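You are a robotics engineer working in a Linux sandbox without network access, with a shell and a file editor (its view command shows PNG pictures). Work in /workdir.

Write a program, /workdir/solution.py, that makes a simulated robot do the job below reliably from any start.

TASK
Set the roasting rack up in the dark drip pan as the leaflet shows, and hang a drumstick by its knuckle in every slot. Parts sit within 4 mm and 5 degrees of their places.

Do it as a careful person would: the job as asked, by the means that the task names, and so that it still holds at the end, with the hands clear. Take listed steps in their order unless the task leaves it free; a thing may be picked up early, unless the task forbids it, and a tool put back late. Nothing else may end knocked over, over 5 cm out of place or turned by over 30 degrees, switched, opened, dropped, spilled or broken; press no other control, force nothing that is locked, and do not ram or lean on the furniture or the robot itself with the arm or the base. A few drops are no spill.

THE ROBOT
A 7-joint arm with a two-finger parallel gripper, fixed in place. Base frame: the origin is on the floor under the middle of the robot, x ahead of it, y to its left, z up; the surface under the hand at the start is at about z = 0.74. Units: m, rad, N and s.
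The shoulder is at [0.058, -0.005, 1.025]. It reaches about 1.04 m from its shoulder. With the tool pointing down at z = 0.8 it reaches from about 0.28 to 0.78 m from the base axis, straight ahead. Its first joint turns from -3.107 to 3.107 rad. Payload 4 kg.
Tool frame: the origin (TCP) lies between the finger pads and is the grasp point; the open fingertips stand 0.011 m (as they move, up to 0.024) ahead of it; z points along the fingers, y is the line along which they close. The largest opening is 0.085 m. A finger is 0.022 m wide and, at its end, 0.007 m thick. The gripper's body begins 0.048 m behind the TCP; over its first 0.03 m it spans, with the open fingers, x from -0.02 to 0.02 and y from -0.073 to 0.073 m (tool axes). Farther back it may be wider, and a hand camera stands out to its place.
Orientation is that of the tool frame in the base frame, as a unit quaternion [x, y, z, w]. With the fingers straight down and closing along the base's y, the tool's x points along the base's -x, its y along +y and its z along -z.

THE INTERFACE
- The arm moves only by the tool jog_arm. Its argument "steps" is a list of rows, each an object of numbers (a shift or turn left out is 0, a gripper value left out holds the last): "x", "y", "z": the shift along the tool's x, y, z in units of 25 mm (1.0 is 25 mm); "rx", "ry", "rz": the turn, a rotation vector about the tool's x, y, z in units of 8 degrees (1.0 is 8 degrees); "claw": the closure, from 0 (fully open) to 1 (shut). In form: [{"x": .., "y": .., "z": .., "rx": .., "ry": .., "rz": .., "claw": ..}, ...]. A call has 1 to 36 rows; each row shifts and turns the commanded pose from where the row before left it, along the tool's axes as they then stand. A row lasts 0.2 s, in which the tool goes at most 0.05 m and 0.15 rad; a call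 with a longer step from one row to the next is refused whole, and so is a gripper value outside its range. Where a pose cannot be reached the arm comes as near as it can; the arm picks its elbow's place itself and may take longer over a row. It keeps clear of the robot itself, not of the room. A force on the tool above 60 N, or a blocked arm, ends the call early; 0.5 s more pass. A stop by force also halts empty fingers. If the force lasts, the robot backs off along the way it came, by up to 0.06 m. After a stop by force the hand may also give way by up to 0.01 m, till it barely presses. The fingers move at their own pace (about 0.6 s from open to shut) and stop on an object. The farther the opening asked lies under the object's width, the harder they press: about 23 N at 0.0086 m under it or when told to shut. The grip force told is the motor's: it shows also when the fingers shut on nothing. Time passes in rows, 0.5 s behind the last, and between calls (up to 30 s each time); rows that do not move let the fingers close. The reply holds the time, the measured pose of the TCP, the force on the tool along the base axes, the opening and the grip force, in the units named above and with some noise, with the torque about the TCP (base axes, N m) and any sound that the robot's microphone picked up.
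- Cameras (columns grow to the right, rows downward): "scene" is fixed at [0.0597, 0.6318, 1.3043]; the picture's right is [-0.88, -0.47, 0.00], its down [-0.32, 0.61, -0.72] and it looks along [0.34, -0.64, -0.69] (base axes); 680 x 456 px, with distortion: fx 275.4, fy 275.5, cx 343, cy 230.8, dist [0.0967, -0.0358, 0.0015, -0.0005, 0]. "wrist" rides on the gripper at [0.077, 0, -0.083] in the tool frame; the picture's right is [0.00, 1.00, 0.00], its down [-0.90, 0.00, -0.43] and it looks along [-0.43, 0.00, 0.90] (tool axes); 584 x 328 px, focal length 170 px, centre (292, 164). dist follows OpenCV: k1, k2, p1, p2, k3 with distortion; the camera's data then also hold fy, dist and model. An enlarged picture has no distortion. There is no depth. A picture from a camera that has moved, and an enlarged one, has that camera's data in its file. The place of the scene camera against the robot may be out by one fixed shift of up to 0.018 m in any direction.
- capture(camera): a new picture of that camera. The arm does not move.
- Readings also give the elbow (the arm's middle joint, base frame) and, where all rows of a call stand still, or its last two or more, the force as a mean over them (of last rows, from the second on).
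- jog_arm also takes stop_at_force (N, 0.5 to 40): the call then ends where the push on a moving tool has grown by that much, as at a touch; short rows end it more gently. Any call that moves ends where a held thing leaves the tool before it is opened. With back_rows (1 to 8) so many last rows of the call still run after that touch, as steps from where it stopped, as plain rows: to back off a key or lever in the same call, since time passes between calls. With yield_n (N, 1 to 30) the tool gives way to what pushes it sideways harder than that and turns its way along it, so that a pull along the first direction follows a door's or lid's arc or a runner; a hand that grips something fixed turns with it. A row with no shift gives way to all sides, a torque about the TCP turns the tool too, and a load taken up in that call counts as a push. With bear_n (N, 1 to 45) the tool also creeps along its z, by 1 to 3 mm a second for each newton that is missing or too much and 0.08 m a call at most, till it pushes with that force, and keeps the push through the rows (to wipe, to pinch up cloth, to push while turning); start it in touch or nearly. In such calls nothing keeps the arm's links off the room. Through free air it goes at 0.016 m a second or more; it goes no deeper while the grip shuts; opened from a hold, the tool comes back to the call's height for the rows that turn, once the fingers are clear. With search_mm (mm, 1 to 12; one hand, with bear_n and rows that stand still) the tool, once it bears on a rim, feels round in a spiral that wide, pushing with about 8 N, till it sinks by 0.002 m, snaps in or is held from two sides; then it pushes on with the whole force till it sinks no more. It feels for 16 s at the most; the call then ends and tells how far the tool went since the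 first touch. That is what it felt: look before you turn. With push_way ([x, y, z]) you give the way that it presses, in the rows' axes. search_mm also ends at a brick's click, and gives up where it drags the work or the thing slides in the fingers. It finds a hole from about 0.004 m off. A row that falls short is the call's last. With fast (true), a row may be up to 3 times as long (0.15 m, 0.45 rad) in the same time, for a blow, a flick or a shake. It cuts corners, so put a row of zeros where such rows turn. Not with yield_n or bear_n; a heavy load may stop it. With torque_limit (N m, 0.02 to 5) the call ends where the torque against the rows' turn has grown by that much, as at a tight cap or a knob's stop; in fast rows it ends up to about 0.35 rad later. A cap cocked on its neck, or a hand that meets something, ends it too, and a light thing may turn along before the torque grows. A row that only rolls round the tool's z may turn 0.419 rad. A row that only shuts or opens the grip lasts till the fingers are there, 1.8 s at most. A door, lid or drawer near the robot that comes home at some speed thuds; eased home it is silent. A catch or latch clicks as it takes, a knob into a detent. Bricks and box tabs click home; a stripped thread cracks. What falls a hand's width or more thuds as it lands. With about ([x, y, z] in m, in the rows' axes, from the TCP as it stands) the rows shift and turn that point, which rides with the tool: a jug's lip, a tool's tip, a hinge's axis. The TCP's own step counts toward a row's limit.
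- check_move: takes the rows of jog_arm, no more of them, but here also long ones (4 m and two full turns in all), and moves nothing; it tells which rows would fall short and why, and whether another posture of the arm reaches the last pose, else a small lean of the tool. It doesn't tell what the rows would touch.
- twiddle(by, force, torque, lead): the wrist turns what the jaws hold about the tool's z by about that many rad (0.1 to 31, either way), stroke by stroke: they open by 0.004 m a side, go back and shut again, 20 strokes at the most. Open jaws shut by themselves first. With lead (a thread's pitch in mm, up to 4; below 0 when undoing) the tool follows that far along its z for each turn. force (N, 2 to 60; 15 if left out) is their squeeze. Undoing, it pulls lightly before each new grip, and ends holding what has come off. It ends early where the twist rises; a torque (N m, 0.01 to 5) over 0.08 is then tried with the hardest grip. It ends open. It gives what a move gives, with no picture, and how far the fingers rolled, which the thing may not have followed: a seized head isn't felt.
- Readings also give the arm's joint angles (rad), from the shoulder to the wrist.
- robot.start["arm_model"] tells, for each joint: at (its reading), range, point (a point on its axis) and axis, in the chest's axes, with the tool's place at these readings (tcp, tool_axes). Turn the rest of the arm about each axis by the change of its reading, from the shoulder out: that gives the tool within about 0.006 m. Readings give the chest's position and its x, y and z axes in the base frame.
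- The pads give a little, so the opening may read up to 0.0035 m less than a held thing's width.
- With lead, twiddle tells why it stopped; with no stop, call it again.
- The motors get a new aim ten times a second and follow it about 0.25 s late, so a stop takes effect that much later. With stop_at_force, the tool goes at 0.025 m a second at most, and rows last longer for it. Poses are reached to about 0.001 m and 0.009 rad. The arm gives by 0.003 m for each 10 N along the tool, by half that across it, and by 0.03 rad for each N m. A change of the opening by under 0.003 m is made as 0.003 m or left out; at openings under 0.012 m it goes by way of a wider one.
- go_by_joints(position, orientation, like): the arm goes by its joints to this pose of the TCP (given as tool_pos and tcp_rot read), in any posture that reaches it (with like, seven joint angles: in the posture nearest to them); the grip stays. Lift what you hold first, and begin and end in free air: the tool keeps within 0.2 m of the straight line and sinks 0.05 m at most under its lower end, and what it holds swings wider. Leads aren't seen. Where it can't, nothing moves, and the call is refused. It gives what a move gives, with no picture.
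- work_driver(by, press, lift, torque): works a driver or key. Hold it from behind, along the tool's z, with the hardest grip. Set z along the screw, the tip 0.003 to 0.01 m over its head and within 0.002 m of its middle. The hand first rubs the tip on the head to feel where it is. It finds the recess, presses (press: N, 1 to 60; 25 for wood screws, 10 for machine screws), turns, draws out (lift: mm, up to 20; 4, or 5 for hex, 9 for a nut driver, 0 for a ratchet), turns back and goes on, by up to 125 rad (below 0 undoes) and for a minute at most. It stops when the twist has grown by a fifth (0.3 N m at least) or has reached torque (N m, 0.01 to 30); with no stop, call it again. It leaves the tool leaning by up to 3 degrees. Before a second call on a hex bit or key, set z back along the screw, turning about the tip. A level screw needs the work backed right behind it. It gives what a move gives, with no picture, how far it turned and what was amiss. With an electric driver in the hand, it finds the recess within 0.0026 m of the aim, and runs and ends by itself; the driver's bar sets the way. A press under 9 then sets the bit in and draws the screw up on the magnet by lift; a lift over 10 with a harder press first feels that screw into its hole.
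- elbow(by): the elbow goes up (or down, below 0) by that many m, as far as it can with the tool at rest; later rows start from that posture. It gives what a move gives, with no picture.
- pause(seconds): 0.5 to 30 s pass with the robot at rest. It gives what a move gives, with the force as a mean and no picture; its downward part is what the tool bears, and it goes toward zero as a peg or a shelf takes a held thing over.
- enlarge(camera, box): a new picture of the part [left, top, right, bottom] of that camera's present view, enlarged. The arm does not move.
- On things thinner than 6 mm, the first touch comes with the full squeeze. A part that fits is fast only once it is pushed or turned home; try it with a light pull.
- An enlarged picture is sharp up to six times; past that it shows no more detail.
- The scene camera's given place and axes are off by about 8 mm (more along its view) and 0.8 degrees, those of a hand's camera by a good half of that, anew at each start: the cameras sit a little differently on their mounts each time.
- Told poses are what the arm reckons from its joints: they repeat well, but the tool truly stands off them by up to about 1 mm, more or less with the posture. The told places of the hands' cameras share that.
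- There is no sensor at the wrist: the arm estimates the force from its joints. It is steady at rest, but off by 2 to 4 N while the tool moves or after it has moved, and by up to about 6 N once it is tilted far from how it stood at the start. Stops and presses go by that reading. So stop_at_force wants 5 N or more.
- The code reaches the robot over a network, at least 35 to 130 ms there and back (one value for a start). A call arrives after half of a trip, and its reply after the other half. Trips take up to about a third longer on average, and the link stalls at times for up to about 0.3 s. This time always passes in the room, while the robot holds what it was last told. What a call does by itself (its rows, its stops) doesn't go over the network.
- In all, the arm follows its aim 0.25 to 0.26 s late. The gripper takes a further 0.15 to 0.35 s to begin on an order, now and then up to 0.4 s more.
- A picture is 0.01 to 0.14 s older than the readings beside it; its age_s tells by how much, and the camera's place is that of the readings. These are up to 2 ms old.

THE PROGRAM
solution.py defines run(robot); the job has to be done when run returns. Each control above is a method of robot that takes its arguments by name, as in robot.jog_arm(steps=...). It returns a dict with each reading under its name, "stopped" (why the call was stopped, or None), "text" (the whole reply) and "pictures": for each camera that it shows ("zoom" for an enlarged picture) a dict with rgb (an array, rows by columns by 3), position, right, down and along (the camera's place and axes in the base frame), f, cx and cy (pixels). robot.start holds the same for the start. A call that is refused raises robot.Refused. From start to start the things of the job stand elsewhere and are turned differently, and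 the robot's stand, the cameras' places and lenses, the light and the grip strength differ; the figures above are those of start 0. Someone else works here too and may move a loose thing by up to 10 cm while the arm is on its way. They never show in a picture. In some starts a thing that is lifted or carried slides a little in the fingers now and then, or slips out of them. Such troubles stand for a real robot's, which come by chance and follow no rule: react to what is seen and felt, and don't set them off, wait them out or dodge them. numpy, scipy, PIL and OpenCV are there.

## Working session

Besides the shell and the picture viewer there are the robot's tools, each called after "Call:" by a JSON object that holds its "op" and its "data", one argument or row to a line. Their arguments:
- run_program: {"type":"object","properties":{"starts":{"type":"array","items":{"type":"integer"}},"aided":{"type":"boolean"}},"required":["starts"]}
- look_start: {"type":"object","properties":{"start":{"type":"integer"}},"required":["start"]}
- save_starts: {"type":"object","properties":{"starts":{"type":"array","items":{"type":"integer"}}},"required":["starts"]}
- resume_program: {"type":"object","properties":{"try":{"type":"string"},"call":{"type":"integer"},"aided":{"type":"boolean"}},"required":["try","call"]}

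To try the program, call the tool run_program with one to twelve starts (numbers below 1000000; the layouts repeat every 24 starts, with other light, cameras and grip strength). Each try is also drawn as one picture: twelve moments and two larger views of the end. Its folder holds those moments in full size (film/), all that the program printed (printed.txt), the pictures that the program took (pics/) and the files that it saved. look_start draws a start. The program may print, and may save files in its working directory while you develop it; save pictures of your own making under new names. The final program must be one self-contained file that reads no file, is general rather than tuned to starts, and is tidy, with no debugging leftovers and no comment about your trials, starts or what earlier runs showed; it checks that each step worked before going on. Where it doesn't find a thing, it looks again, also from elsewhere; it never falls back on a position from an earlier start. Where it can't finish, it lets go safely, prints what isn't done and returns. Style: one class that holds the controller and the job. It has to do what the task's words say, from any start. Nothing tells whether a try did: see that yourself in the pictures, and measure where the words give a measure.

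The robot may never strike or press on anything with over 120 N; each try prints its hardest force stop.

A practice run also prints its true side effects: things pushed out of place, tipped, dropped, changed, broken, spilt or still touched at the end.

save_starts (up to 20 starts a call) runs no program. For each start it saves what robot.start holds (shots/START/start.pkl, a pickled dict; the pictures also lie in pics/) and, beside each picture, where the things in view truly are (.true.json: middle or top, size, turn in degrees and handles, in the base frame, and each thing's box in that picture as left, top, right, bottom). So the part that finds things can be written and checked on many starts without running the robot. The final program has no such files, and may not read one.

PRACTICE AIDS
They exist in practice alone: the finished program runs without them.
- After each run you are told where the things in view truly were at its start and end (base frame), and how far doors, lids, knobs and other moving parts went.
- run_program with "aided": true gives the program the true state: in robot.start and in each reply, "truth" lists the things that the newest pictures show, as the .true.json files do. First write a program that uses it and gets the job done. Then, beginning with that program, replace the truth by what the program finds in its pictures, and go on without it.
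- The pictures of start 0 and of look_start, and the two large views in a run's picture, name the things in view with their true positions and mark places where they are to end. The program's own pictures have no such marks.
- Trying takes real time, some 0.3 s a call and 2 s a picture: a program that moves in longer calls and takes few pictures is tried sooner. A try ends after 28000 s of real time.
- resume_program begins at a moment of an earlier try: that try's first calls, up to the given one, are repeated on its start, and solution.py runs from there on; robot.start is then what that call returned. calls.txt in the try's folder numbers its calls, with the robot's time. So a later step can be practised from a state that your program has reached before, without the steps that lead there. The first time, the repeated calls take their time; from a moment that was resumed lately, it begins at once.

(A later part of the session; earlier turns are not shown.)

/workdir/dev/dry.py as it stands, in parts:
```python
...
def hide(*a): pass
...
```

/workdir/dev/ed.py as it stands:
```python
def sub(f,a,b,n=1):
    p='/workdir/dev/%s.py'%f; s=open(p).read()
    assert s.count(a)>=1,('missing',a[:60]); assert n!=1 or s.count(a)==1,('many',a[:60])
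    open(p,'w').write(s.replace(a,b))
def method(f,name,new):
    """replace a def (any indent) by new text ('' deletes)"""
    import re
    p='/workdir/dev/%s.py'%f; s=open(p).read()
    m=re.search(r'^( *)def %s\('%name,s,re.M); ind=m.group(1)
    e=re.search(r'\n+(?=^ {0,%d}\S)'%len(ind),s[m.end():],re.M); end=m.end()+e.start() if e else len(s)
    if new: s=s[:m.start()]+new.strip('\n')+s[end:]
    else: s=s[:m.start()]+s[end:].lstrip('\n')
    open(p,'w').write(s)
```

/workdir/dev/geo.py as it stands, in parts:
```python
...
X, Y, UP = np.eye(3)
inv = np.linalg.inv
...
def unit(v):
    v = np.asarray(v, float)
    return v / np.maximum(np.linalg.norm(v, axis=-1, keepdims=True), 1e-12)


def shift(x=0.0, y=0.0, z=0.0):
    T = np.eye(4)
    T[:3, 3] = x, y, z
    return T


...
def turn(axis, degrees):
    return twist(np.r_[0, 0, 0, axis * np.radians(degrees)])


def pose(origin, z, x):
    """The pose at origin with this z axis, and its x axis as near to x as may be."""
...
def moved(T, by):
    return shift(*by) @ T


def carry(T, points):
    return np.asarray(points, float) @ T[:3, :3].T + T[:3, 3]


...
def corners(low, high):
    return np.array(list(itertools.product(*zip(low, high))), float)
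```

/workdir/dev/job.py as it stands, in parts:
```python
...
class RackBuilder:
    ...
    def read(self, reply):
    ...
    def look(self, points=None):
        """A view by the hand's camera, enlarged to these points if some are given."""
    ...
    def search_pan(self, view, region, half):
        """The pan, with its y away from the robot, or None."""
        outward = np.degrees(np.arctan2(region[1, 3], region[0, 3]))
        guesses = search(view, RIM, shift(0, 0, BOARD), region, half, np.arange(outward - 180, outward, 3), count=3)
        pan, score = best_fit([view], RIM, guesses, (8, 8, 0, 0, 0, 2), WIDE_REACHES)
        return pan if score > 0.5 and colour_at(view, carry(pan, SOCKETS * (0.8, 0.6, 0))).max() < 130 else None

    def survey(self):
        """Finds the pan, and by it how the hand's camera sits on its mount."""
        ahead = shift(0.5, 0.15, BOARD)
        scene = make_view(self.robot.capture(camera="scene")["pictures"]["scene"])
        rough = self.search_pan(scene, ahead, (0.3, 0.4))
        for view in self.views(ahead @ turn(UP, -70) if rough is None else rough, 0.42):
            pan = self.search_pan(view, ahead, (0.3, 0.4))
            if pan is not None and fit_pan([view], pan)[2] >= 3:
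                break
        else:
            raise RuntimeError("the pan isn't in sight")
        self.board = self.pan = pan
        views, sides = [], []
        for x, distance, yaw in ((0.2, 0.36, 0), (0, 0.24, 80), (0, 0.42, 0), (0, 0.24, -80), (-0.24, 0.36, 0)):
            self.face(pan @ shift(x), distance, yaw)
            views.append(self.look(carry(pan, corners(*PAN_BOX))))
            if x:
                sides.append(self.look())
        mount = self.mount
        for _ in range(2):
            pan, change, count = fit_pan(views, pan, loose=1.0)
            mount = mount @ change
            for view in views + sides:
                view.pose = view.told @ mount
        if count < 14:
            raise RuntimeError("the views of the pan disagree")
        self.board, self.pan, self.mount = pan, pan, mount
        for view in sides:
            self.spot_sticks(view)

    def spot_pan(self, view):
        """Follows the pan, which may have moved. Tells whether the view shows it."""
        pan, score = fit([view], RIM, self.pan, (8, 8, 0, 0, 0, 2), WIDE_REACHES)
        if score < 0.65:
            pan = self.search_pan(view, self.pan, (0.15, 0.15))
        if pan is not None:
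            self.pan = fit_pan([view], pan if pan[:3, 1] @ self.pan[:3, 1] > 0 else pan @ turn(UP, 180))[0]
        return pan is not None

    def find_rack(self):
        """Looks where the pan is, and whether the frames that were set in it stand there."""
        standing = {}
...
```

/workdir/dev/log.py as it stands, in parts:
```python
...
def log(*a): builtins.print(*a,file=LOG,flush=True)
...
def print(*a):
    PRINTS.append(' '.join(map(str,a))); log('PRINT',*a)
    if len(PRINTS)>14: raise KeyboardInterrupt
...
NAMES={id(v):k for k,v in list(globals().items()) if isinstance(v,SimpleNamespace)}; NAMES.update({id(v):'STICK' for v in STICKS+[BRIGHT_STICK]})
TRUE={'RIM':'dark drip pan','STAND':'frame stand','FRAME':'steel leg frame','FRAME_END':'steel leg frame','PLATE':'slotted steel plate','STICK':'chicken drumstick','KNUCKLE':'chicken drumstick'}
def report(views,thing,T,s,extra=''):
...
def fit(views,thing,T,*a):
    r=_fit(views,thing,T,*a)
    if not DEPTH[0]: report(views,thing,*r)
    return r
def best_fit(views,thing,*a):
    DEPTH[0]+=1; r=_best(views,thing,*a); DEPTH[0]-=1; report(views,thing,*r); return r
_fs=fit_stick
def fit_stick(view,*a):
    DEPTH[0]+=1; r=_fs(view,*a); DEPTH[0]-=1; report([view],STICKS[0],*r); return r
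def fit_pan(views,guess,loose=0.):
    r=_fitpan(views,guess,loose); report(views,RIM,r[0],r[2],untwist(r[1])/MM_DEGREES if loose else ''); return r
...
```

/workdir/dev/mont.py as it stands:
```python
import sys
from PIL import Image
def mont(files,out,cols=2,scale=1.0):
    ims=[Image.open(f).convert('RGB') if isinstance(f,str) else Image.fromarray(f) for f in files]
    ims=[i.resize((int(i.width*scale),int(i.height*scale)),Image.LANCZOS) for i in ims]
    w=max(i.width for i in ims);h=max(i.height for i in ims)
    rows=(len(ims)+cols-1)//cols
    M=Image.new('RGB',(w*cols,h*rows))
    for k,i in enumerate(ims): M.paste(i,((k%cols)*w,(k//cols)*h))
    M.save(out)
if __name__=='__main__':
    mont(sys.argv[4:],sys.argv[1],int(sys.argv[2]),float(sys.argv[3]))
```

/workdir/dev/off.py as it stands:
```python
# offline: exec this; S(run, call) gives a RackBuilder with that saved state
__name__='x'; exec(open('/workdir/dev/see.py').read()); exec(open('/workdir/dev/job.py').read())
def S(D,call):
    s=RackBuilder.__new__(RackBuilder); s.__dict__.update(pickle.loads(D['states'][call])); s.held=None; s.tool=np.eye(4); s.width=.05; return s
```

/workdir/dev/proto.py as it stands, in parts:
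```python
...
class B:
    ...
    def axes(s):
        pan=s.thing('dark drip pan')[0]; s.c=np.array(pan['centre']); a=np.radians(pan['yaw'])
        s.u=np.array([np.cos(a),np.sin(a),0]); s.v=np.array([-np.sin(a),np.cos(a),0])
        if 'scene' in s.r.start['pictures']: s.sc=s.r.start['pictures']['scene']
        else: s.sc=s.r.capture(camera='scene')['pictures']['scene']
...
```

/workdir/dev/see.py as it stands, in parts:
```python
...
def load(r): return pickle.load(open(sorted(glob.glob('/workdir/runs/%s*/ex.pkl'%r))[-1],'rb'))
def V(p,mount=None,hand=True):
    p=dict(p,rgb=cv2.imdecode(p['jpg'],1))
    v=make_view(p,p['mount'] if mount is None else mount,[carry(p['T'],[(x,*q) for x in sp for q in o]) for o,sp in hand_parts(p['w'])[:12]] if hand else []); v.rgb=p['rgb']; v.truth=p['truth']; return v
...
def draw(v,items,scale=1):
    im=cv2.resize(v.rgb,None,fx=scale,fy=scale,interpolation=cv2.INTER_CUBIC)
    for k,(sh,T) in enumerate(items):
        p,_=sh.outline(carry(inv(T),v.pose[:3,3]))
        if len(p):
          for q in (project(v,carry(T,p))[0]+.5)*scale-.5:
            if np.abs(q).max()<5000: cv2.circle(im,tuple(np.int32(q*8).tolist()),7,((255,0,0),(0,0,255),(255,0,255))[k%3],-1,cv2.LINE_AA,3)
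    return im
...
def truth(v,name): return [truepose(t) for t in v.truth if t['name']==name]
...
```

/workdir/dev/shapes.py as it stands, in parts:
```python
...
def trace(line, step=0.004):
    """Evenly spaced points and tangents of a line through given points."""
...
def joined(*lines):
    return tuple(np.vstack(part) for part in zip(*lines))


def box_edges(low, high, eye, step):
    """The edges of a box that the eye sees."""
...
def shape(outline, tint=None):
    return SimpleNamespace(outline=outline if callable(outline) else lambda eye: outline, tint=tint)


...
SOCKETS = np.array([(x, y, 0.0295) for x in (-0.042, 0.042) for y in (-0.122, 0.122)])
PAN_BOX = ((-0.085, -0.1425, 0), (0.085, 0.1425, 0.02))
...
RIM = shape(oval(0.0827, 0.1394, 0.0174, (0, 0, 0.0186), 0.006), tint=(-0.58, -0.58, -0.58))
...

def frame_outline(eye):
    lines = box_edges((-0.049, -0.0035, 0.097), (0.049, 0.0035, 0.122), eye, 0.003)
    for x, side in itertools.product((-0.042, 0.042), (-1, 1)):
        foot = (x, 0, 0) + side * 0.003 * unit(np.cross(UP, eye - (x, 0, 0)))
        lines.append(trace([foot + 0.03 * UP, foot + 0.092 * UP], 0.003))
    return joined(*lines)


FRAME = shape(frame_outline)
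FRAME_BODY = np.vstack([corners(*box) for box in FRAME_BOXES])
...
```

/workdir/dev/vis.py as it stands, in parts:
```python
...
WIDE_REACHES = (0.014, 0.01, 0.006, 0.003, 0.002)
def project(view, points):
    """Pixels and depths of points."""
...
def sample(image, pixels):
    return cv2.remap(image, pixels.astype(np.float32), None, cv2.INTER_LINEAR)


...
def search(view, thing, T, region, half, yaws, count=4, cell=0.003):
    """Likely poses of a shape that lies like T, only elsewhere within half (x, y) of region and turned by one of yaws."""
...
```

Call:
{"op": "run_program", "data": {
  "starts": [24,25,26,28,29,33,30,31,32],
  "aided": true
}}

```text
start 24: the program ran to its end; ended at 74 s after 41 calls; force stops 0; side effects: none; picture: runs/024_start24/film.png
truly, at the start (base frame, m): dark drip pan middle [0.513, 0.179, 0.767], turned -45.0 degrees; steel leg frame middle [0.751, -0.078, 0.824], turned -45.0 degrees; steel leg frame middle [0.808, -0.022, 0.824], turned -45.0 degrees; slotted steel plate middle [0.221, 0.439, 0.764], turned -60.0 degrees; chicken drumstick middle [0.298, 0.239, 0.77], turned 48.0 degrees; chicken drumstick middle [0.354, 0.287, 0.77], turned 45.0 degrees; chicken drumstick middle [0.403, 0.337, 0.77], turned 40.0 degrees; chicken drumstick middle [0.463, 0.391, 0.77], turned 44.0 degrees; chicken drumstick middle [0.573, -0.037, 0.77], turned -140.0 degrees; chicken drumstick middle [0.617, 0.017, 0.77], turned -134.0 degrees; chicken drumstick middle [0.678, 0.067, 0.77], turned -136.0 degrees; chicken drumstick middle [0.728, 0.118, 0.77], turned -131.0 degrees; green cutting board middle [0.513, 0.179, 0.746], turned -45.0 degrees
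truly, at the end (base frame, m): dark drip pan middle [0.513, 0.179, 0.767], turned -45.0 degrees; steel leg frame middle [0.751, -0.078, 0.824], turned -45.0 degrees; steel leg frame middle [0.713, 0.045, 0.773], turned -43.0 degrees; slotted steel plate middle [0.221, 0.439, 0.764], turned -60.0 degrees; chicken drumstick middle [0.298, 0.239, 0.77], turned 48.0 degrees; chicken drumstick middle [0.354, 0.287, 0.77], turned 45.0 degrees; chicken drumstick middle [0.403, 0.337, 0.77], turned 40.0 degrees; chicken drumstick middle [0.463, 0.391, 0.77], turned 44.0 degrees; chicken drumstick middle [0.573, -0.037, 0.77], turned -140.0 degrees; chicken drumstick middle [0.617, 0.017, 0.77], turned -135.0 degrees; chicken drumstick middle [0.678, 0.067, 0.77], turned -136.0 degrees; chicken drumstick middle [0.728, 0.118, 0.77], turned -131.0 degrees; frame stand middle [0.78, -0.049, 0.767], turned -45.0 degrees; green cutting board middle [0.513, 0.179, 0.746], turned -45.0 degrees; drumstick rack leaflet middle [0.725, 0.387, 0.873], turned -42.0 degrees
steel leg frame [235.  47.  21.] 90

start 25: the program ran to its end; ended at 31 s after 9 calls; force stops 0; side effects: none; picture: runs/024_start25/film.png
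truly, at the start (base frame, m): dark drip pan middle [0.494, 0.274, 0.767], turned -43.0 degrees; steel leg frame middle [0.742, 0.027, 0.824], turned -43.0 degrees; steel leg frame middle [0.797, 0.085, 0.824], turned -43.0 degrees; slotted steel plate middle [0.208, 0.582, 0.764], turned -106.0 degrees; chicken drumstick middle [0.277, 0.325, 0.77], turned 50.0 degrees; chicken drumstick middle [0.33, 0.375, 0.77], turned 47.0 degrees; chicken drumstick middle [0.378, 0.428, 0.77], turned 43.0 degrees; chicken drumstick middle [0.435, 0.484, 0.77], turned 46.0 degrees; chicken drumstick middle [0.563, 0.06, 0.77], turned -137.0 degrees; chicken drumstick middle [0.605, 0.117, 0.77], turned -131.0 degrees; chicken drumstick middle [0.664, 0.169, 0.77], turned -134.0 degrees; chicken drumstick middle [0.711, 0.222, 0.77], turned -129.0 degrees; green cutting board middle [0.494, 0.274, 0.746], turned -43.0 degrees; frame stand middle [0.771, 0.057, 0.767], turned -43.0 degrees
truly, at the end (base frame, m): dark drip pan middle [0.494, 0.274, 0.767], turned -43.0 degrees; steel leg frame middle [0.742, 0.027, 0.824], turned -43.0 degrees; steel leg frame middle [0.797, 0.085, 0.824], turned -43.0 degrees; slotted steel plate middle [0.208, 0.582, 0.764], turned -106.0 degrees; chicken drumstick middle [0.277, 0.325, 0.77], turned 50.0 degrees; chicken drumstick middle [0.33, 0.375, 0.77], turned 47.0 degrees; chicken drumstick middle [0.378, 0.428, 0.77], turned 43.0 degrees; chicken drumstick middle [0.435, 0.484, 0.77], turned 46.0 degrees; chicken drumstick middle [0.563, 0.06, 0.77], turned -137.0 degrees; chicken drumstick middle [0.605, 0.117, 0.77], turned -131.0 degrees; chicken drumstick middle [0.664, 0.169, 0.77], turned -134.0 degrees; chicken drumstick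 middle [0.711, 0.222, 0.77], turned -129.0 degrees; green cutting board middle [0.494, 0.274, 0.746], turned -43.0 degrees
Traceback (most recent call last):
  File "solution.py", line 1373, in run
    elif 'CODE' in globals(): s.__init__(Proxy(robot)); exec(CODE,dict(globals(),s=s))
                                                        ~~~~^^^^^^^^^^^^^^^^^^^^^^^^^^
  File "<string>", line 1, in <module>
  File "solution.py", line 1355, in g
    return f(s,*a,**k)
  File "solution.py", line 831, in survey
    raise RuntimeError("the pan isn't in sight")
RuntimeError: the pan isn't in sight

start 26: the program ran to its end; ended at 80 s after 42 calls; force stops 0; side effects: none; picture: runs/024_start26/film.png
truly, at the start (base frame, m): dark drip pan middle [0.558, 0.204, 0.767], turned -47.0 degrees; steel leg frame middle [0.79, -0.058, 0.824], turned -47.0 degrees; steel leg frame middle [0.849, -0.003, 0.824], turned -47.0 degrees; slotted steel plate middle [0.277, 0.532, 0.764], turned 25.0 degrees; chicken drumstick middle [0.345, 0.269, 0.77], turned 46.0 degrees; chicken drumstick middle [0.401, 0.315, 0.77], turned 44.0 degrees; chicken drumstick middle [0.452, 0.365, 0.77], turned 39.0 degrees; chicken drumstick middle [0.512, 0.417, 0.77], turned 43.0 degrees; chicken drumstick middle [0.614, -0.013, 0.77], turned -141.0 degrees; chicken drumstick middle [0.659, 0.04, 0.77], turned -135.0 degrees; chicken drumstick middle [0.721, 0.089, 0.77], turned -137.0 degrees; chicken drumstick middle [0.772, 0.138, 0.77], turned -133.0 degrees
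truly, at the end (base frame, m): dark drip pan middle [0.558, 0.204, 0.767], turned -47.0 degrees; steel leg frame middle [0.79, -0.058, 0.824], turned -47.0 degrees; steel leg frame middle [0.508, 0.198, 0.766], turned 141.0 degrees; slotted steel plate middle [0.277, 0.532, 0.764], turned 25.0 degrees; chicken drumstick middle [0.345, 0.269, 0.77], turned 46.0 degrees; chicken drumstick middle [0.401, 0.315, 0.77], turned 44.0 degrees; chicken drumstick middle [0.452, 0.365, 0.77], turned 39.0 degrees; chicken drumstick middle [0.512, 0.417, 0.77], turned 43.0 degrees; chicken drumstick middle [0.614, -0.013, 0.77], turned -141.0 degrees; chicken drumstick middle [0.659, 0.04, 0.77], turned -135.0 degrees; chicken drumstick middle [0.721, 0.089, 0.77], turned -137.0 degrees; chicken drumstick middle [0.772, 0.138, 0.77], turned -133.0 degrees; green cutting board middle [0.558, 0.204, 0.746], turned -47.0 degrees; drumstick rack leaflet middle [0.764, 0.472, 0.873], turned -32.0 degrees; frame stand middle [0.821, -0.029, 0.767], turned -47.0 degrees
steel leg frame [-31. -42.  14.] 89

start 28: the program ran to its end; ended at 81 s after 41 calls; force stops 0; side effects: none; picture: runs/024_start28/film.png
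truly, at the start (base frame, m): dark drip pan middle [0.561, 0.19, 0.767], turned -46.0 degrees; steel leg frame middle [0.797, -0.068, 0.824], turned -46.0 degrees; steel leg frame middle [0.854, -0.012, 0.824], turned -46.0 degrees; slotted steel plate middle [0.291, 0.526, 0.764], turned 21.0 degrees; chicken drumstick middle [0.346, 0.251, 0.77], turned 47.0 degrees; chicken drumstick middle [0.402, 0.299, 0.77], turned 45.0 degrees; chicken drumstick middle [0.452, 0.349, 0.77], turned 40.0 degrees; chicken drumstick middle [0.511, 0.402, 0.77], turned 43.0 degrees; chicken drumstick middle [0.62, -0.026, 0.77], turned -140.0 degrees; chicken drumstick middle [0.664, 0.028, 0.77], turned -134.0 degrees; chicken drumstick middle [0.725, 0.078, 0.77], turned -136.0 degrees; chicken drumstick middle [0.775, 0.128, 0.77], turned -132.0 degrees
truly, at the end (base frame, m): dark drip pan middle [0.561, 0.19, 0.767], turned -46.0 degrees; steel leg frame middle [0.797, -0.068, 0.824], turned -46.0 degrees; steel leg frame middle [0.631, 0.311, 0.775], turned 106.0 degrees; slotted steel plate middle [0.291, 0.526, 0.764], turned 21.0 degrees; chicken drumstick middle [0.346, 0.251, 0.77], turned 47.0 degrees; chicken drumstick middle [0.402, 0.299, 0.77], turned 45.0 degrees; chicken drumstick middle [0.452, 0.349, 0.77], turned 40.0 degrees; chicken drumstick middle [0.511, 0.402, 0.77], turned 43.0 degrees; chicken drumstick middle [0.62, -0.026, 0.77], turned -140.0 degrees; chicken drumstick middle [0.664, 0.028, 0.77], turned -134.0 degrees; chicken drumstick middle [0.725, 0.078, 0.77], turned -136.0 degrees; chicken drumstick middle [0.775, 0.128, 0.77], turned -132.0 degrees; drumstick rack leaflet middle [0.708, 0.45, 0.873], turned -42.0 degrees; green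 cutting board middle [0.561, 0.19, 0.746], turned -46.0 degrees
steel leg frame [-38. 133.  23.] 93

start 29: the program ran to its end; ended at 31 s after 9 calls; force stops 0; side effects: none; picture: runs/024_start29/film.png
truly, at the start (base frame, m): dark drip pan middle [0.523, 0.24, 0.767], turned -46.0 degrees; steel leg frame middle [0.759, -0.019, 0.824], turned -46.0 degrees; steel leg frame middle [0.816, 0.036, 0.824], turned -46.0 degrees; slotted steel plate middle [0.245, 0.497, 0.764], turned -28.0 degrees; chicken drumstick middle [0.309, 0.302, 0.77], turned 47.0 degrees; chicken drumstick middle [0.365, 0.349, 0.77], turned 44.0 degrees; chicken drumstick middle [0.415, 0.399, 0.77], turned 40.0 degrees; chicken drumstick middle [0.474, 0.452, 0.77], turned 43.0 degrees; chicken drumstick middle [0.582, 0.023, 0.77], turned -140.0 degrees; chicken drumstick middle [0.626, 0.077, 0.77], turned -134.0 degrees; chicken drumstick middle [0.687, 0.127, 0.77], turned -136.0 degrees; chicken drumstick middle [0.737, 0.177, 0.77], turned -132.0 degrees; frame stand middle [0.789, 0.01, 0.767], turned -46.0 degrees; green cutting board middle [0.523, 0.24, 0.746], turned -46.0 degrees
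truly, at the end (base frame, m): dark drip pan middle [0.523, 0.24, 0.767], turned -46.0 degrees; steel leg frame middle [0.759, -0.019, 0.824], turned -46.0 degrees; steel leg frame middle [0.816, 0.036, 0.824], turned -46.0 degrees; slotted steel plate middle [0.245, 0.497, 0.764], turned -28.0 degrees; chicken drumstick middle [0.309, 0.302, 0.77], turned 47.0 degrees; chicken drumstick middle [0.365, 0.349, 0.77], turned 44.0 degrees; chicken drumstick middle [0.415, 0.399, 0.77], turned 40.0 degrees; chicken drumstick middle [0.474, 0.452, 0.77], turned 43.0 degrees; chicken drumstick middle [0.582, 0.023, 0.77], turned -140.0 degrees; chicken drumstick middle [0.626, 0.077, 0.77], turned -134.0 degrees; chicken drumstick middle [0.687, 0.127, 0.77], turned -136.0 degrees; chicken drumstick middle [0.737, 0.177, 0.77], turned -132.0 degrees; green cutting board middle [0.523, 0.24, 0.746], turned -46.0 degrees
Traceback (most recent call last):
  File "solution.py", line 1373, in run
    elif 'CODE' in globals(): s.__init__(Proxy(robot)); exec(CODE,dict(globals(),s=s))
                                                        ~~~~^^^^^^^^^^^^^^^^^^^^^^^^^^
  File "<string>", line 1, in <module>
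  File "solution.py", line 1355, in g
    return f(s,*a,**k)
  File "solution.py", line 831, in survey
    raise RuntimeError("the pan isn't in sight")
RuntimeError: the pan isn't in sight

start 33: the program ran to its end; ended at 102 s after 46 calls; force stops 0; side effects: none; picture: runs/024_start33/film.png
truly, at the start (base frame, m): dark drip pan middle [0.553, 0.233, 0.767], turned -45.0 degrees; steel leg frame middle [0.791, -0.024, 0.824], turned -45.0 degrees; steel leg frame middle [0.848, 0.033, 0.824], turned -45.0 degrees; slotted steel plate middle [0.234, 0.484, 0.764], turned 106.0 degrees; chicken drumstick middle [0.337, 0.293, 0.77], turned 48.0 degrees; chicken drumstick middle [0.393, 0.34, 0.77], turned 45.0 degrees; chicken drumstick middle [0.442, 0.391, 0.77], turned 40.0 degrees; chicken drumstick middle [0.501, 0.445, 0.77], turned 44.0 degrees; chicken drumstick middle [0.613, 0.017, 0.77], turned -140.0 degrees; chicken drumstick middle [0.657, 0.072, 0.77], turned -134.0 degrees; chicken drumstick middle [0.718, 0.122, 0.77], turned -136.0 degrees; chicken drumstick middle [0.768, 0.173, 0.77], turned -131.0 degrees; green cutting board middle [0.553, 0.233, 0.746], turned -45.0 degrees; frame stand middle [0.821, 0.006, 0.767], turned -45.0 degrees
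truly, at the end (base frame, m): dark drip pan middle [0.553, 0.233, 0.767], turned -45.0 degrees; steel leg frame middle [0.791, -0.024, 0.824], turned -45.0 degrees; steel leg frame middle [0.74, 0.108, 0.776], turned -76.0 degrees; slotted steel plate middle [0.234, 0.484, 0.764], turned 106.0 degrees; chicken drumstick middle [0.337, 0.293, 0.77], turned 48.0 degrees; chicken drumstick middle [0.393, 0.34, 0.77], turned 45.0 degrees; chicken drumstick middle [0.442, 0.391, 0.77], turned 40.0 degrees; chicken drumstick middle [0.501, 0.445, 0.77], turned 44.0 degrees; chicken drumstick middle [0.613, 0.017, 0.77], turned -140.0 degrees; chicken drumstick middle [0.657, 0.072, 0.77], turned -134.0 degrees; chicken drumstick middle [0.718, 0.122, 0.77], turned -136.0 degrees; chicken drumstick middle [0.797, 0.192, 0.771], turned -162.0 degrees; frame stand middle [0.821, 0.006, 0.767], turned -45.0 degrees; green cutting board middle [0.553, 0.233, 0.746], turned -45.0 degrees
steel leg frame [221.  44.  24.] 79

start 30: the program ran to its end; ended at 157 s after 82 calls; force stops 0; side effects: none; picture: runs/024_start30/film.png
truly, at the start (base frame, m): dark drip pan middle [0.423, 0.335, 0.767], turned -46.0 degrees; steel leg frame middle [0.659, 0.076, 0.824], turned -46.0 degrees; steel leg frame middle [0.717, 0.132, 0.824], turned -46.0 degrees; slotted steel plate middle [0.178, 0.584, 0.764], turned -46.0 degrees; chicken drumstick middle [0.208, 0.396, 0.77], turned 47.0 degrees; chicken drumstick middle [0.264, 0.443, 0.77], turned 45.0 degrees; chicken drumstick middle [0.314, 0.493, 0.77], turned 40.0 degrees; chicken drumstick middle [0.373, 0.547, 0.77], turned 44.0 degrees; chicken drumstick middle [0.482, 0.118, 0.77],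 turned -140.0 degrees; chicken drumstick middle [0.526, 0.172, 0.77], turned -134.0 degrees; chicken drumstick middle [0.588, 0.222, 0.77], turned -136.0 degrees; chicken drumstick middle [0.637, 0.273, 0.77], turned -132.0 degrees; frame stand middle [0.689, 0.106, 0.767], turned -46.0 degrees; green cutting board middle [0.423, 0.335, 0.746], turned -46.0 degrees
truly, at the end (base frame, m): dark drip pan middle [0.423, 0.336, 0.767], turned -45.0 degrees; steel leg frame middle [0.336, 0.25, 0.822], turned -45.0 degrees; steel leg frame middle [0.509, 0.422, 0.822], turned -45.0 degrees; slotted steel plate middle [0.198, 0.556, 0.764], turned -50.0 degrees; chicken drumstick middle [0.211, 0.394, 0.77], turned 50.0 degrees; chicken drumstick middle [0.264, 0.443, 0.77], turned 45.0 degrees; chicken drumstick middle [0.314, 0.493, 0.77], turned 40.0 degrees; chicken drumstick middle [0.373, 0.547, 0.77], turned 43.0 degrees; chicken drumstick middle [0.482, 0.118, 0.77], turned -140.0 degrees; chicken drumstick middle [0.526, 0.172, 0.77], turned -134.0 degrees; chicken drumstick middle [0.588, 0.222, 0.77], turned -136.0 degrees; chicken drumstick middle [0.637, 0.273, 0.77], turned -132.0 degrees; green cutting board middle [0.423, 0.335, 0.746], turned -46.0 degrees
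slotted steel plate [-314.   -5.   12.] 0

start 31: the program ran to its end; ended at 24 s after 9 calls; force stops 0; side effects: none; picture: runs/024_start31/film.png
truly, at the start (base frame, m): dark drip pan middle [0.551, 0.304, 0.767], turned -46.0 degrees; steel leg frame middle [0.788, 0.046, 0.824], turned -46.0 degrees; steel leg frame middle [0.845, 0.102, 0.824], turned -46.0 degrees; slotted steel plate middle [0.219, 0.561, 0.764], turned -138.0 degrees; chicken drumstick middle [0.336, 0.365, 0.77], turned 48.0 degrees; chicken drumstick middle [0.392, 0.412, 0.77], turned 45.0 degrees; chicken drumstick middle [0.442, 0.463, 0.77], turned 40.0 degrees; chicken drumstick middle [0.501, 0.516, 0.77], turned 44.0 degrees; chicken drumstick middle [0.611, 0.088, 0.77], turned -140.0 degrees; chicken drumstick middle [0.655, 0.142, 0.77], turned -134.0 degrees; chicken drumstick middle [0.716, 0.192, 0.77], turned -136.0 degrees; chicken drumstick middle [0.766, 0.242, 0.77], turned -132.0 degrees; herb rub tin middle [-0.019, 0.78, 0.752], turned -34.0 degrees
truly, at the end (base frame, m): dark drip pan middle [0.551, 0.304, 0.767], turned -46.0 degrees; steel leg frame middle [0.788, 0.046, 0.824], turned -46.0 degrees; steel leg frame middle [0.845, 0.102, 0.824], turned -46.0 degrees; slotted steel plate middle [0.219, 0.561, 0.764], turned -138.0 degrees; chicken drumstick middle [0.336, 0.365, 0.77], turned 48.0 degrees; chicken drumstick middle [0.392, 0.412, 0.77], turned 45.0 degrees; chicken drumstick middle [0.442, 0.463, 0.77], turned 40.0 degrees; chicken drumstick middle [0.501, 0.516, 0.77], turned 44.0 degrees; chicken drumstick middle [0.611, 0.088, 0.77], turned -140.0 degrees; chicken drumstick middle [0.655, 0.142, 0.77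], turned -134.0 degrees; chicken drumstick middle [0.716, 0.192, 0.77], turned -136.0 degrees; chicken drumstick middle [0.766, 0.242, 0.77], turned -132.0 degrees; green cutting board middle [0.551, 0.304, 0.746], turned -46.0 degrees
Traceback (most recent call last):
  File "solution.py", line 1373, in run
    elif 'CODE' in globals(): s.__init__(Proxy(robot)); exec(CODE,dict(globals(),s=s))
                                                        ~~~~^^^^^^^^^^^^^^^^^^^^^^^^^^
  File "<string>", line 1, in <module>
  File "solution.py", line 1355, in g
    return f(s,*a,**k)
  File "solution.py", line 831, in survey
    raise RuntimeError("the pan isn't in sight")
RuntimeError: the pan isn't in sight

start 32: the program ran to its end; ended at 148 s after 81 calls; force stops 0; side effects: none; picture: runs/024_start32/film.png
truly, at the start (base frame, m): dark drip pan middle [0.447, 0.31, 0.767], turned -46.0 degrees; steel leg frame middle [0.682, 0.05, 0.824], turned -46.0 degrees; steel leg frame middle [0.739, 0.106, 0.824], turned -46.0 degrees; slotted steel plate middle [0.205, 0.562, 0.764], turned -46.0 degrees; chicken drumstick middle [0.233, 0.373, 0.77], turned 47.0 degrees; chicken drumstick middle [0.289, 0.42, 0.77], turned 44.0 degrees; chicken drumstick middle [0.34, 0.47, 0.77], turned 39.0 degrees; chicken drumstick middle [0.4, 0.523, 0.77], turned 43.0 degrees; chicken drumstick middle [0.505, 0.094, 0.77], turned -141.0 degrees; chicken drumstick middle [0.55, 0.147, 0.77], turned -135.0 degrees; chicken drumstick middle [0.611, 0.196, 0.77], turned -137.0 degrees; chicken drumstick middle [0.661, 0.247, 0.77], turned -132.0 degrees; green cutting board middle [0.447, 0.31, 0.746], turned -46.0 degrees
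truly, at the end (base frame, m): dark drip pan middle [0.447, 0.311, 0.767], turned -46.0 degrees; steel leg frame middle [0.36, 0.226, 0.822], turned -46.0 degrees; steel leg frame middle [0.535, 0.396, 0.822], turned -46.0 degrees; slotted steel plate middle [0.21, 0.558, 0.764], turned -45.0 degrees; chicken drumstick middle [0.233, 0.373, 0.77], turned 47.0 degrees; chicken drumstick middle [0.289, 0.42, 0.77], turned 44.0 degrees; chicken drumstick middle [0.34, 0.47, 0.77], turned 39.0 degrees; chicken drumstick middle [0.4, 0.523, 0.77], turned 43.0 degrees; chicken drumstick middle [0.505, 0.094, 0.77], turned -141.0 degrees; chicken drumstick middle [0.55, 0.147, 0.77], turned -135.0 degrees; chicken drumstick middle [0.611, 0.196, 0.77], turned -137.0 degrees; chicken drumstick middle [0.661, 0.247, 0.77], turned -132.0 degrees
slotted steel plate [-342.    3.   12.] 0
```

```bash
cd /workdir && for s in 25 29 31; do cat runs/024_start$s/log.txt | cut -c1-120; done; python dev/see.py 024_start25 3 0.7 0 1 3 024_start29:0 024_start31:0 024_start24:0
```

```text
survey [] t=0 call=0
    fit - RIM search_pan 0.48 [494.2 277.7 752. ] 
    fit 0 RIM search_pan 0.79 [-4.4 -9.4  0.   0.   0.   0.2] 
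    fit 0 RIM survey 0.00 [-4.4 -9.4  0.   0.   0.   0.2] 
    fit 1 RIM search_pan 0.54 [ -9.3 -21.1   0.    0.    0.    0.7] 
    fit 1 RIM survey 0.00 [ -9.3 -21.1   0.    0.    0.    0.7] 
    fit 2 RIM search_pan 0.84 [ 2.3 -9.3  0.   0.   0.   0.2] 
    fit 2 RIM survey 0.00 [ 2.3 -9.3  0.   0.   0.   0.2] 
    fit 3 RIM search_pan 0.80 [-4.2  9.2  0.   0.   0.   0.3] 
    fit 3 RIM survey 2.00 [-6.1  8.4  0.   0.   0.   0.1] 
END t=31 calls=9 pics=4 real=19 cpu=3
survey [] t=0 call=0
    fit - RIM search_pan 0.67 [518.5 234.1 752. ] 
    fit 0 RIM search_pan 0.76 [-0.8 12.6  0.   0.   0.  -0.4] 
    fit 0 RIM survey 0.00 [-0.8 12.6  0.   0.   0.  -0.4] 
    fit 1 RIM search_pan 0.78 [ 2.1 -6.4  0.   0.   0.  -0. ] 
    fit 1 RIM survey 1.00 [ 3.5 -5.9  0.   0.   0.   0.4] 
    fit 2 RIM search_pan 0.84 [-3.8 -1.5  0.   0.   0.  -0.1] 
    fit 2 RIM survey 0.00 [-2.9  0.9  0.   0.   0.  -0.4] 
    fit 3 RIM search_pan 0.99 [-1.9 -4.1  0.   0.   0.  -0.4] 
    fit 3 RIM survey 2.00 [-2.5 -4.9  0.   0.   0.  -0.5] 
END t=31 calls=9 pics=4 real=20 cpu=3
survey [] t=0 call=0
    fit - RIM search_pan 0.57 [536.9 315.3 752. ] 
    fit 0 RIM search_pan 0.67 [-2.4 -4.2  0.   0.   0.  -0.2] 
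    fit 0 RIM survey 2.00 [-3.4 -3.9  0.   0.   0.   0.2] 
    fit 1 RIM search_pan 0.81 [-1.6 -4.3  0.   0.   0.   0.4] 
    fit 1 RIM survey 2.00 [-4.1 -3.5  0.   0.   0.  -0.2] 
    fit 2 RIM search_pan 0.84 [-3.3 -1.3  0.   0.   0.   0.5] 
    fit 2 RIM survey 0.00 [-2.2  1.1  0.   0.   0.   0.7] 
    fit 3 RIM search_pan 0.83 [-3.  -2.1  0.   0.   0.   0.4] 
    fit 3 RIM survey 2.00 [-3.  -2.9  0.   0.   0.   0.5] 
END t=24 calls=9 pics=4 real=16 cpu=3
```

View /workdir/m1.png

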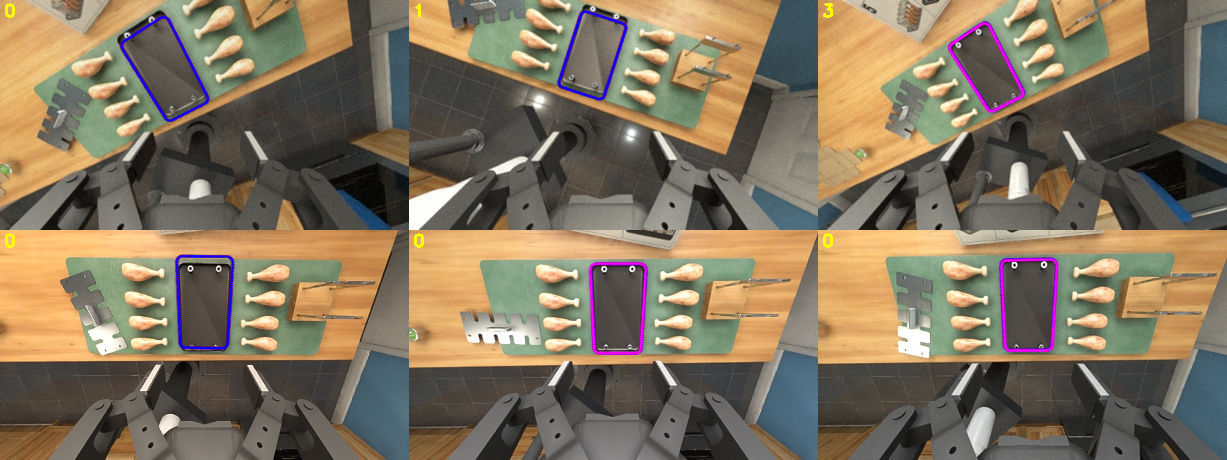

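```bash
cd /workdir && cat > /tmp/v1.py <<'EOF'
exec(open('/workdir/dev/off.py').read())
ims=[]
for r,k in (('024_start25',0),('024_start25',1),('024_start25',2),('024_start29',0),('024_start29',1),('024_start31',0),('024_start31',2),('024_start24',0)):
    D=load(r); v=V(D['pics'][k]); P=truth(v,'dark drip pan')[0]
    x,y=np.meshgrid(np.arange(-.11,.11,.0008),np.arange(.17,-.17,-.0008))
    px=project(v,carry(P,np.dstack([x,y,0*x+.0295])))[0]
    ims.append(cv2.remap(v.rgb,px.astype(np.float32),None,cv2.INTER_CUBIC))
mont(ims,'/workdir/m1.png',4,1)
EOF
python /tmp/v1.py
```

```text
(no output)
```

View /workdir/m1.png

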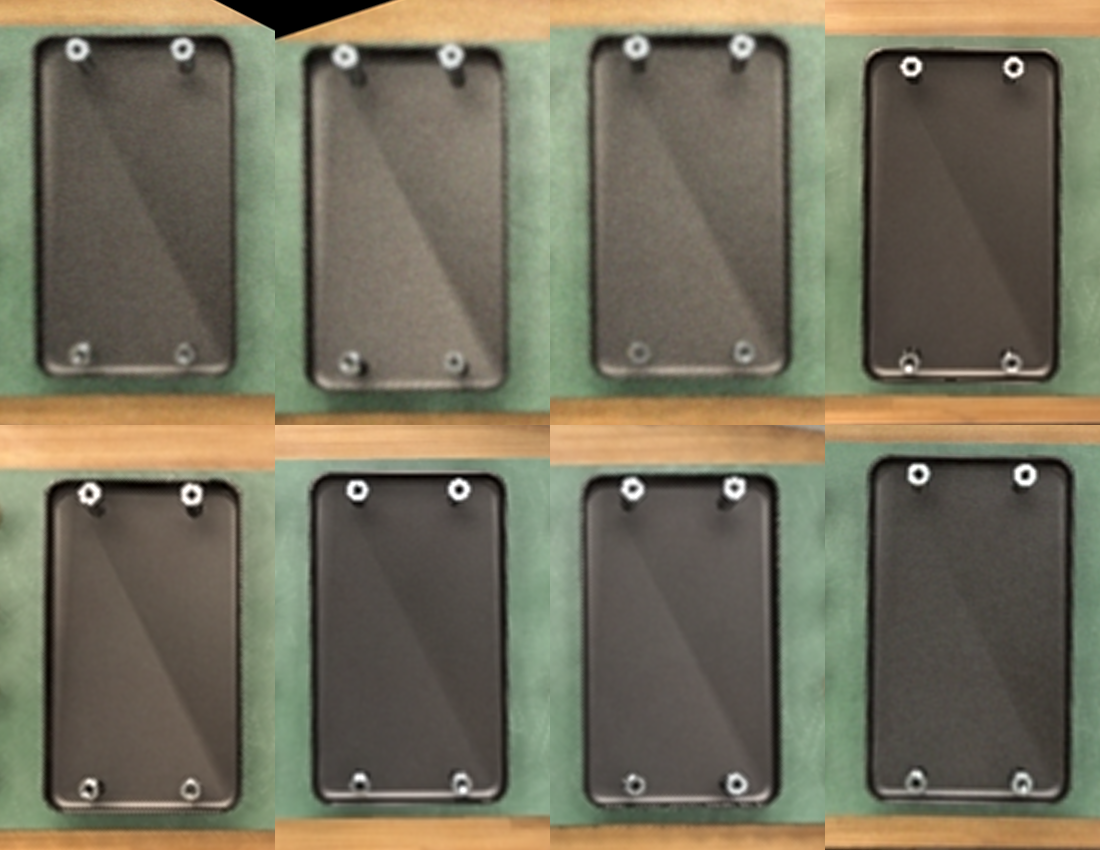

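```bash
cd /workdir && cat > /tmp/v2.py <<'EOF'
exec(open('/workdir/dev/off.py').read())
def fs(view,T):
    x, y = np.meshgrid(*2 * [np.arange(-32, 33) * 0.0005])
    pixels = project(view, carry(T, np.dstack([x, y, 0 * x])))[0]
    radius = np.hypot(x, y)[12:-12, 12:-12]
    ring = np.float32((radius > 0.0045) & (radius < 0.008))
    patch=sample(view.image, pixels)
    match = cv2.matchTemplate(np.log(patch.mean(2) + 40), ring, cv2.TM_CCOEFF_NORMED)
    _, score, _, (column, row) = cv2.minMaxLoc(match)
    return score,(column-12)*.5,(row-12)*.5,patch
ims=[]
for d in sorted(glob.glob('/workdir/runs/024*/')):
    r=d.split('/')[-2]; D=load(r)
    if len(D['pics'])<9: continue
    mount=D['pics'][-1]['mount']; line=r; row=[]
    for p in D['pics'][:12]:
        if p['who']=='survey' and p['f']>171:
            v=V(p,mount); P=truth(v,'dark drip pan')[0]; o=[fs(v,P@shift(*S)) for S in SOCKETS]
            line+=' | '+' '.join('%.0f'%(100*x[0])+('!' if np.hypot(*x[1:3])>2.6 else '') for x in o); row+=[np.uint8(x[3]) for x in o]
    print(line,[l.strip()[:70] for l in open(d+'log.txt') if 'RIM survey' in l][-1]); ims.append(np.hstack(row))
cv2.imwrite('/workdir/m1.png',np.vstack(ims)[...,::-1])
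EOF
python /tmp/v2.py
```

```text
024_start24 | 74 78 75 84 | 81 87 75 85 | 72 86 72 84 | 80 86 75 85 | 78 79 75 74 fit 6 RIM survey 20.00 [ 0.4  1.3  0.1  0.   0.  -0.4] [-0.3 -0.1  0.3
024_start26 | 71 77 74 82 | 79 85 76 81 | 68 83 72 82 | 77 85 73 84 | 75 76 74 71 fit 6 RIM survey 20.00 [ 0.6  1.5 -0.   0.   0.   0.5] [-0.1 -0.1 -0.1
024_start28 | 70 78 74 84 | 80 88 75 85 | 69 86 70 84 | 77 86 73 86 | 77 79 75 72 fit 6 RIM survey 20.00 [0.  1.7 0.1 0.  0.  0.4] [-0.1  0.2 -0.   0.  
024_start30 | 73 76 68 82 | 79 86 75 82 | 69 84 71 83 | 79 85 74 85 | 76 77 75 73 fit 6 RIM survey 20.00 [-0.1 -0.1  0.   0.   0.   0.6] [ 0.  -0.2 -0.2
024_start32 | 70 78 71 84 | 78 87 74 84 | 67 85 70 84 | 78 87 76 86 | 79 78 75 73 fit 6 RIM survey 20.00 [-0.5 -0.1 -0.1  0.   0.   0.2] [ 0.3  0.2  0. 
024_start33 | 72 77 76 83 | 79 87 74 84 | 70 86 72 83 | 78 86 73 85 | 77 78 73 73 fit 8 RIM survey 20.00 [-0.3  0.2  0.1  0.   0.  -0.1] [ 0.8 -0.5  0.4
```

```bash
cd /workdir && cat > /tmp/e5.py <<'EOF'
import sys; sys.path.insert(0,'/workdir/dev')
from ed import *
sub('job','''            if pan is not None and fit_pan([view], pan)[2] >= 3:''','''            if pan is not None and fit_pan([self.look(carry(pan, 1.2 * corners(*PAN_BOX)))], pan)[2] >= 3:''')
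sub('job','''return pan if score > 0.5 and colour_at''','''return pan if score > 0.4 and colour_at''')
method('job','spot_pan','''
    def spot_pan(self, view):
        """Follows the pan, which may have moved. Tells whether the view shows it."""
        pan, score = fit([view], RIM, self.pan, (8, 8, 0, 0, 0, 2), WIDE_REACHES)
        if score < 0.65:
            pan = self.search_pan(view, self.pan, (0.15, 0.15))
        if pan is None:
            return False
        self.pan = fit_pan([view], pan if pan[:3, 1] @ self.pan[:3, 1] > 0 else pan @ turn(UP, 180))[0]
        return score >= 0.65
''')
EOF
python /tmp/e5.py; cat > /tmp/v3.py <<'EOF'
exec(open('/workdir/dev/off.py').read())
ims=[]
for r in (24,26,28,33):
    D=load('024_start%d'%r); n=len(D['pics']); print(r,n,[p['who'] for p in D['pics'][-5:]])
    ims+=[V(D['pics'][k]).rgb for k in (n-5 if r in(24,33) else n-4,n-3,n-2)]
mont(ims,'/workdir/m1.png',3,.8)
EOF
python /tmp/v3.py
```

```text
24 16 ['drop', 'views', 'views', 'views', 'views']
26 16 ['drop', 'views', 'views', 'views', 'views']
28 16 ['drop', 'views', 'views', 'views', 'views']
33 18 ['drop', 'views', 'views', 'views', 'views']
```

View /workdir/m1.png

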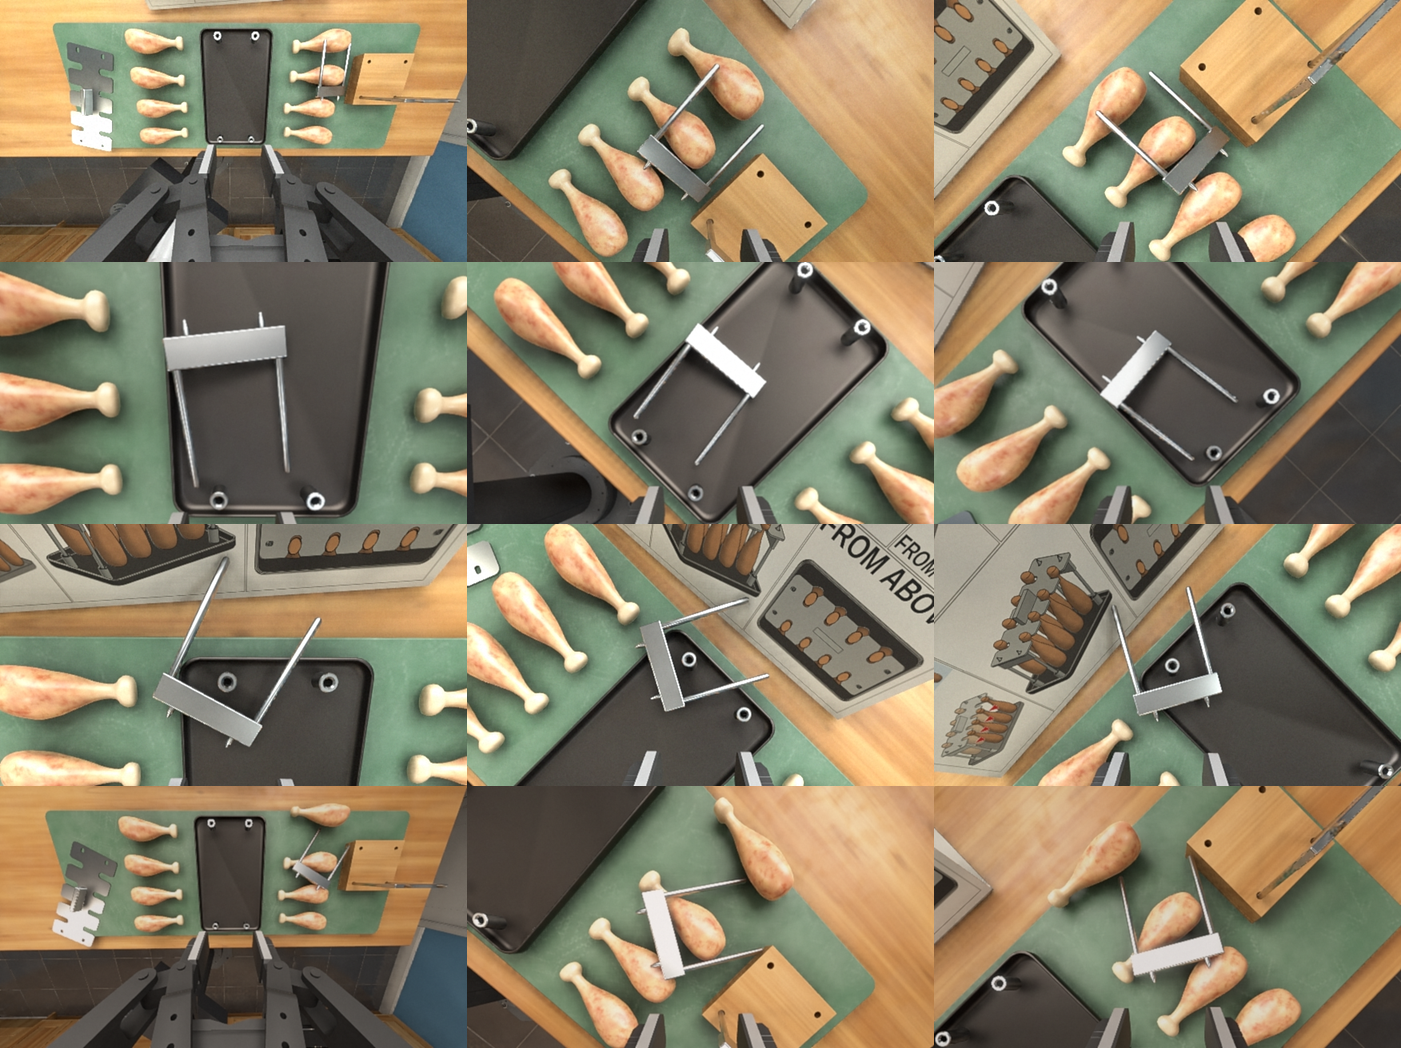

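```bash
cd /workdir && cat > /tmp/e6.py <<'EOF'
import sys; sys.path.insert(0,'/workdir/dev')
from ed import *
method('shapes','frame_outline','''
def frame_outline(eye, sunk):
    """The bar, the pins, and the legs but for the length that is sunk in holes."""
    lines = box_edges((-0.049, -0.0035, 0.097), (0.049, 0.0035, 0.122), eye, 0.003)
    for (x, radius, low, high), a, b in itertools.product(((0.042, 0.003, sunk, 0.092), (0.03, 0.002, 0.124, 0.129)), (-1, 1), (-1, 1)):
        foot = (a * x, 0, 0) + b * radius * unit(np.cross(UP, eye - (a * x, 0, 0)))
        lines.append(trace([foot + low * UP, foot + high * UP], 0.003))
    return joined(*lines)
''')
sub('shapes','FRAME = shape(frame_outline)','FRAME, BARE_FRAME = shape(lambda eye: frame_outline(eye, 0.03)), shape(lambda eye: frame_outline(eye, 0.003))')
sub('vis','''def fit_stick(view''','''def tilted(T, centre, about_x, about_y):
    """Poses like T, tilted about a point in its own axes by these degrees, round two level axes."""
    level = pose(carry(T, centre), UP, T[:3, 0])
    return [level @ turn(X, a) @ turn(Y, b) @ inv(level) @ T for a, b in itertools.product(about_x, about_y)]


def fit_stick(view''')
sub('log',"'FRAME_END':'steel leg frame',","'FRAME_END':'steel leg frame','BARE_FRAME':'steel leg frame',")
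EOF
python /tmp/e6.py; cat > dev/ff.py <<'EOF'
exec(open('/workdir/dev/off.py').read())
import time
ims=[]
def cerr(v,F):
    c=carry(F,(0,0,.0665)); return min((np.array(t['centre'])-c for t in v.truth if t['name']=='steel leg frame'),key=np.linalg.norm)*1000
def spot(s,v):
    G=[T for z in (0.008,0.035) for T in search(v,BARE_FRAME,s.board@shift(0,0,z)@turn(X,90),s.board@shift(.15),(.45,.25),np.arange(0,360,5),3)]
    G=[P for T in G for P in tilted(T,(0,0,.08),(0,-15,15),(0,-20,20))]
    return best_fit([v],BARE_FRAME,G,(5,8,5,8,5,8),(0.01,0.007,0.005,0.003,0.002))
for r in (24,26,28,33):
    D=load('024_start%d'%r); s=S(D,max(D['states'])); vs=[V(p) for p in D['pics'][-6:]]
    for v in vs[:5]:
        hide(v,[carry(T,FRAME_BODY) for T in s.spare_frames])
        t=time.time(); F,sc=spot(s,v); F2,sc2=fit(vs[2:],BARE_FRAME,F,(5,8,5,8,5,8),(0.01,0.007,0.005,0.003,0.002)); print(r,int(v.f),'%.2f'%sc,cerr(v,F),'%.2f'%sc2,cerr(v,F2),'%.0fs'%(time.time()-t))
    ims.append(draw(vs[3],[(BARE_FRAME,F2)]))
mont(ims,'/workdir/m1.png',2,1)
EOF
python dev/ff.py
```

```text
24 169 0.95 [0.24 0.2  8.09] 0.60 [0.23 0.96 4.13] 2s
24 169 0.54 [-20.47  -6.64   8.76] 0.38 [-16.01  -4.46   4.8 ] 2s
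24 332 0.79 [ 1.41  1.74 10.17] 0.61 [0.25 0.95 4.24] 2s
24 276 0.82 [1.21 0.36 8.89] 0.61 [0.27 0.91 4.1 ] 2s
24 286 0.66 [-4.47  4.54 18.14] 0.43 [-1.27  2.92  8.42] 2s
26 169 0.94 [-10.93  11.01 -21.27] 0.46 [-2.77  0.82 -7.75] 2s
26 169 0.98 [-2.78  0.02 -9.66] 0.48 [-1.6  -0.76 -1.61] 2s
26 341 0.69 [-1.29 -3.66 13.49] 0.48 [-1.8  -1.79  3.24] 2s
26 293 0.62 [-1.54 -1.51  0.05] 0.50 [-1.5  -0.87 -0.72] 2s
26 293 0.72 [-4.36 -3.97 13.84] 0.46 [-1.83 -1.48  2.25] 2s
28 169 0.85 [-3.84  4.84 -8.76] 0.68 [ 0.06 -0.15 -0.07] 2s
28 169 0.98 [-0.83 -0.46 -0.37] 0.60 [ 0.05 -0.22  0.96] 2s
28 339 0.72 [ 3.12 -1.7  15.32] 0.53 [ 0.8  -0.83  6.75] 2s
28 291 0.85 [ 0.73 -0.55  3.47] 0.67 [ 0.07 -0.18  0.32] 2s
28 290 0.75 [-0.26 -1.44  5.92] 0.64 [ 0.34 -0.73  4.31] 2s
33 169 0.96 [ 0.62 -2.11  3.1 ] 0.53 [ 1.4  -0.13  4.47] 2s
33 169 0.47 [46.19 37.97 -8.65] 0.22 [45.6  38.84 -8.32] 2s
33 336 0.67 [ 1.6  -1.85  0.3 ] 0.53 [ 1.55 -1.03  3.86] 2s
33 280 0.71 [ 2.2  -1.01  9.71] 0.54 [1.27 0.25 4.98] 2s
33 289 0.61 [-2.47  0.91  3.27] 0.47 [ 0.39 -1.   -5.54] 2s
```

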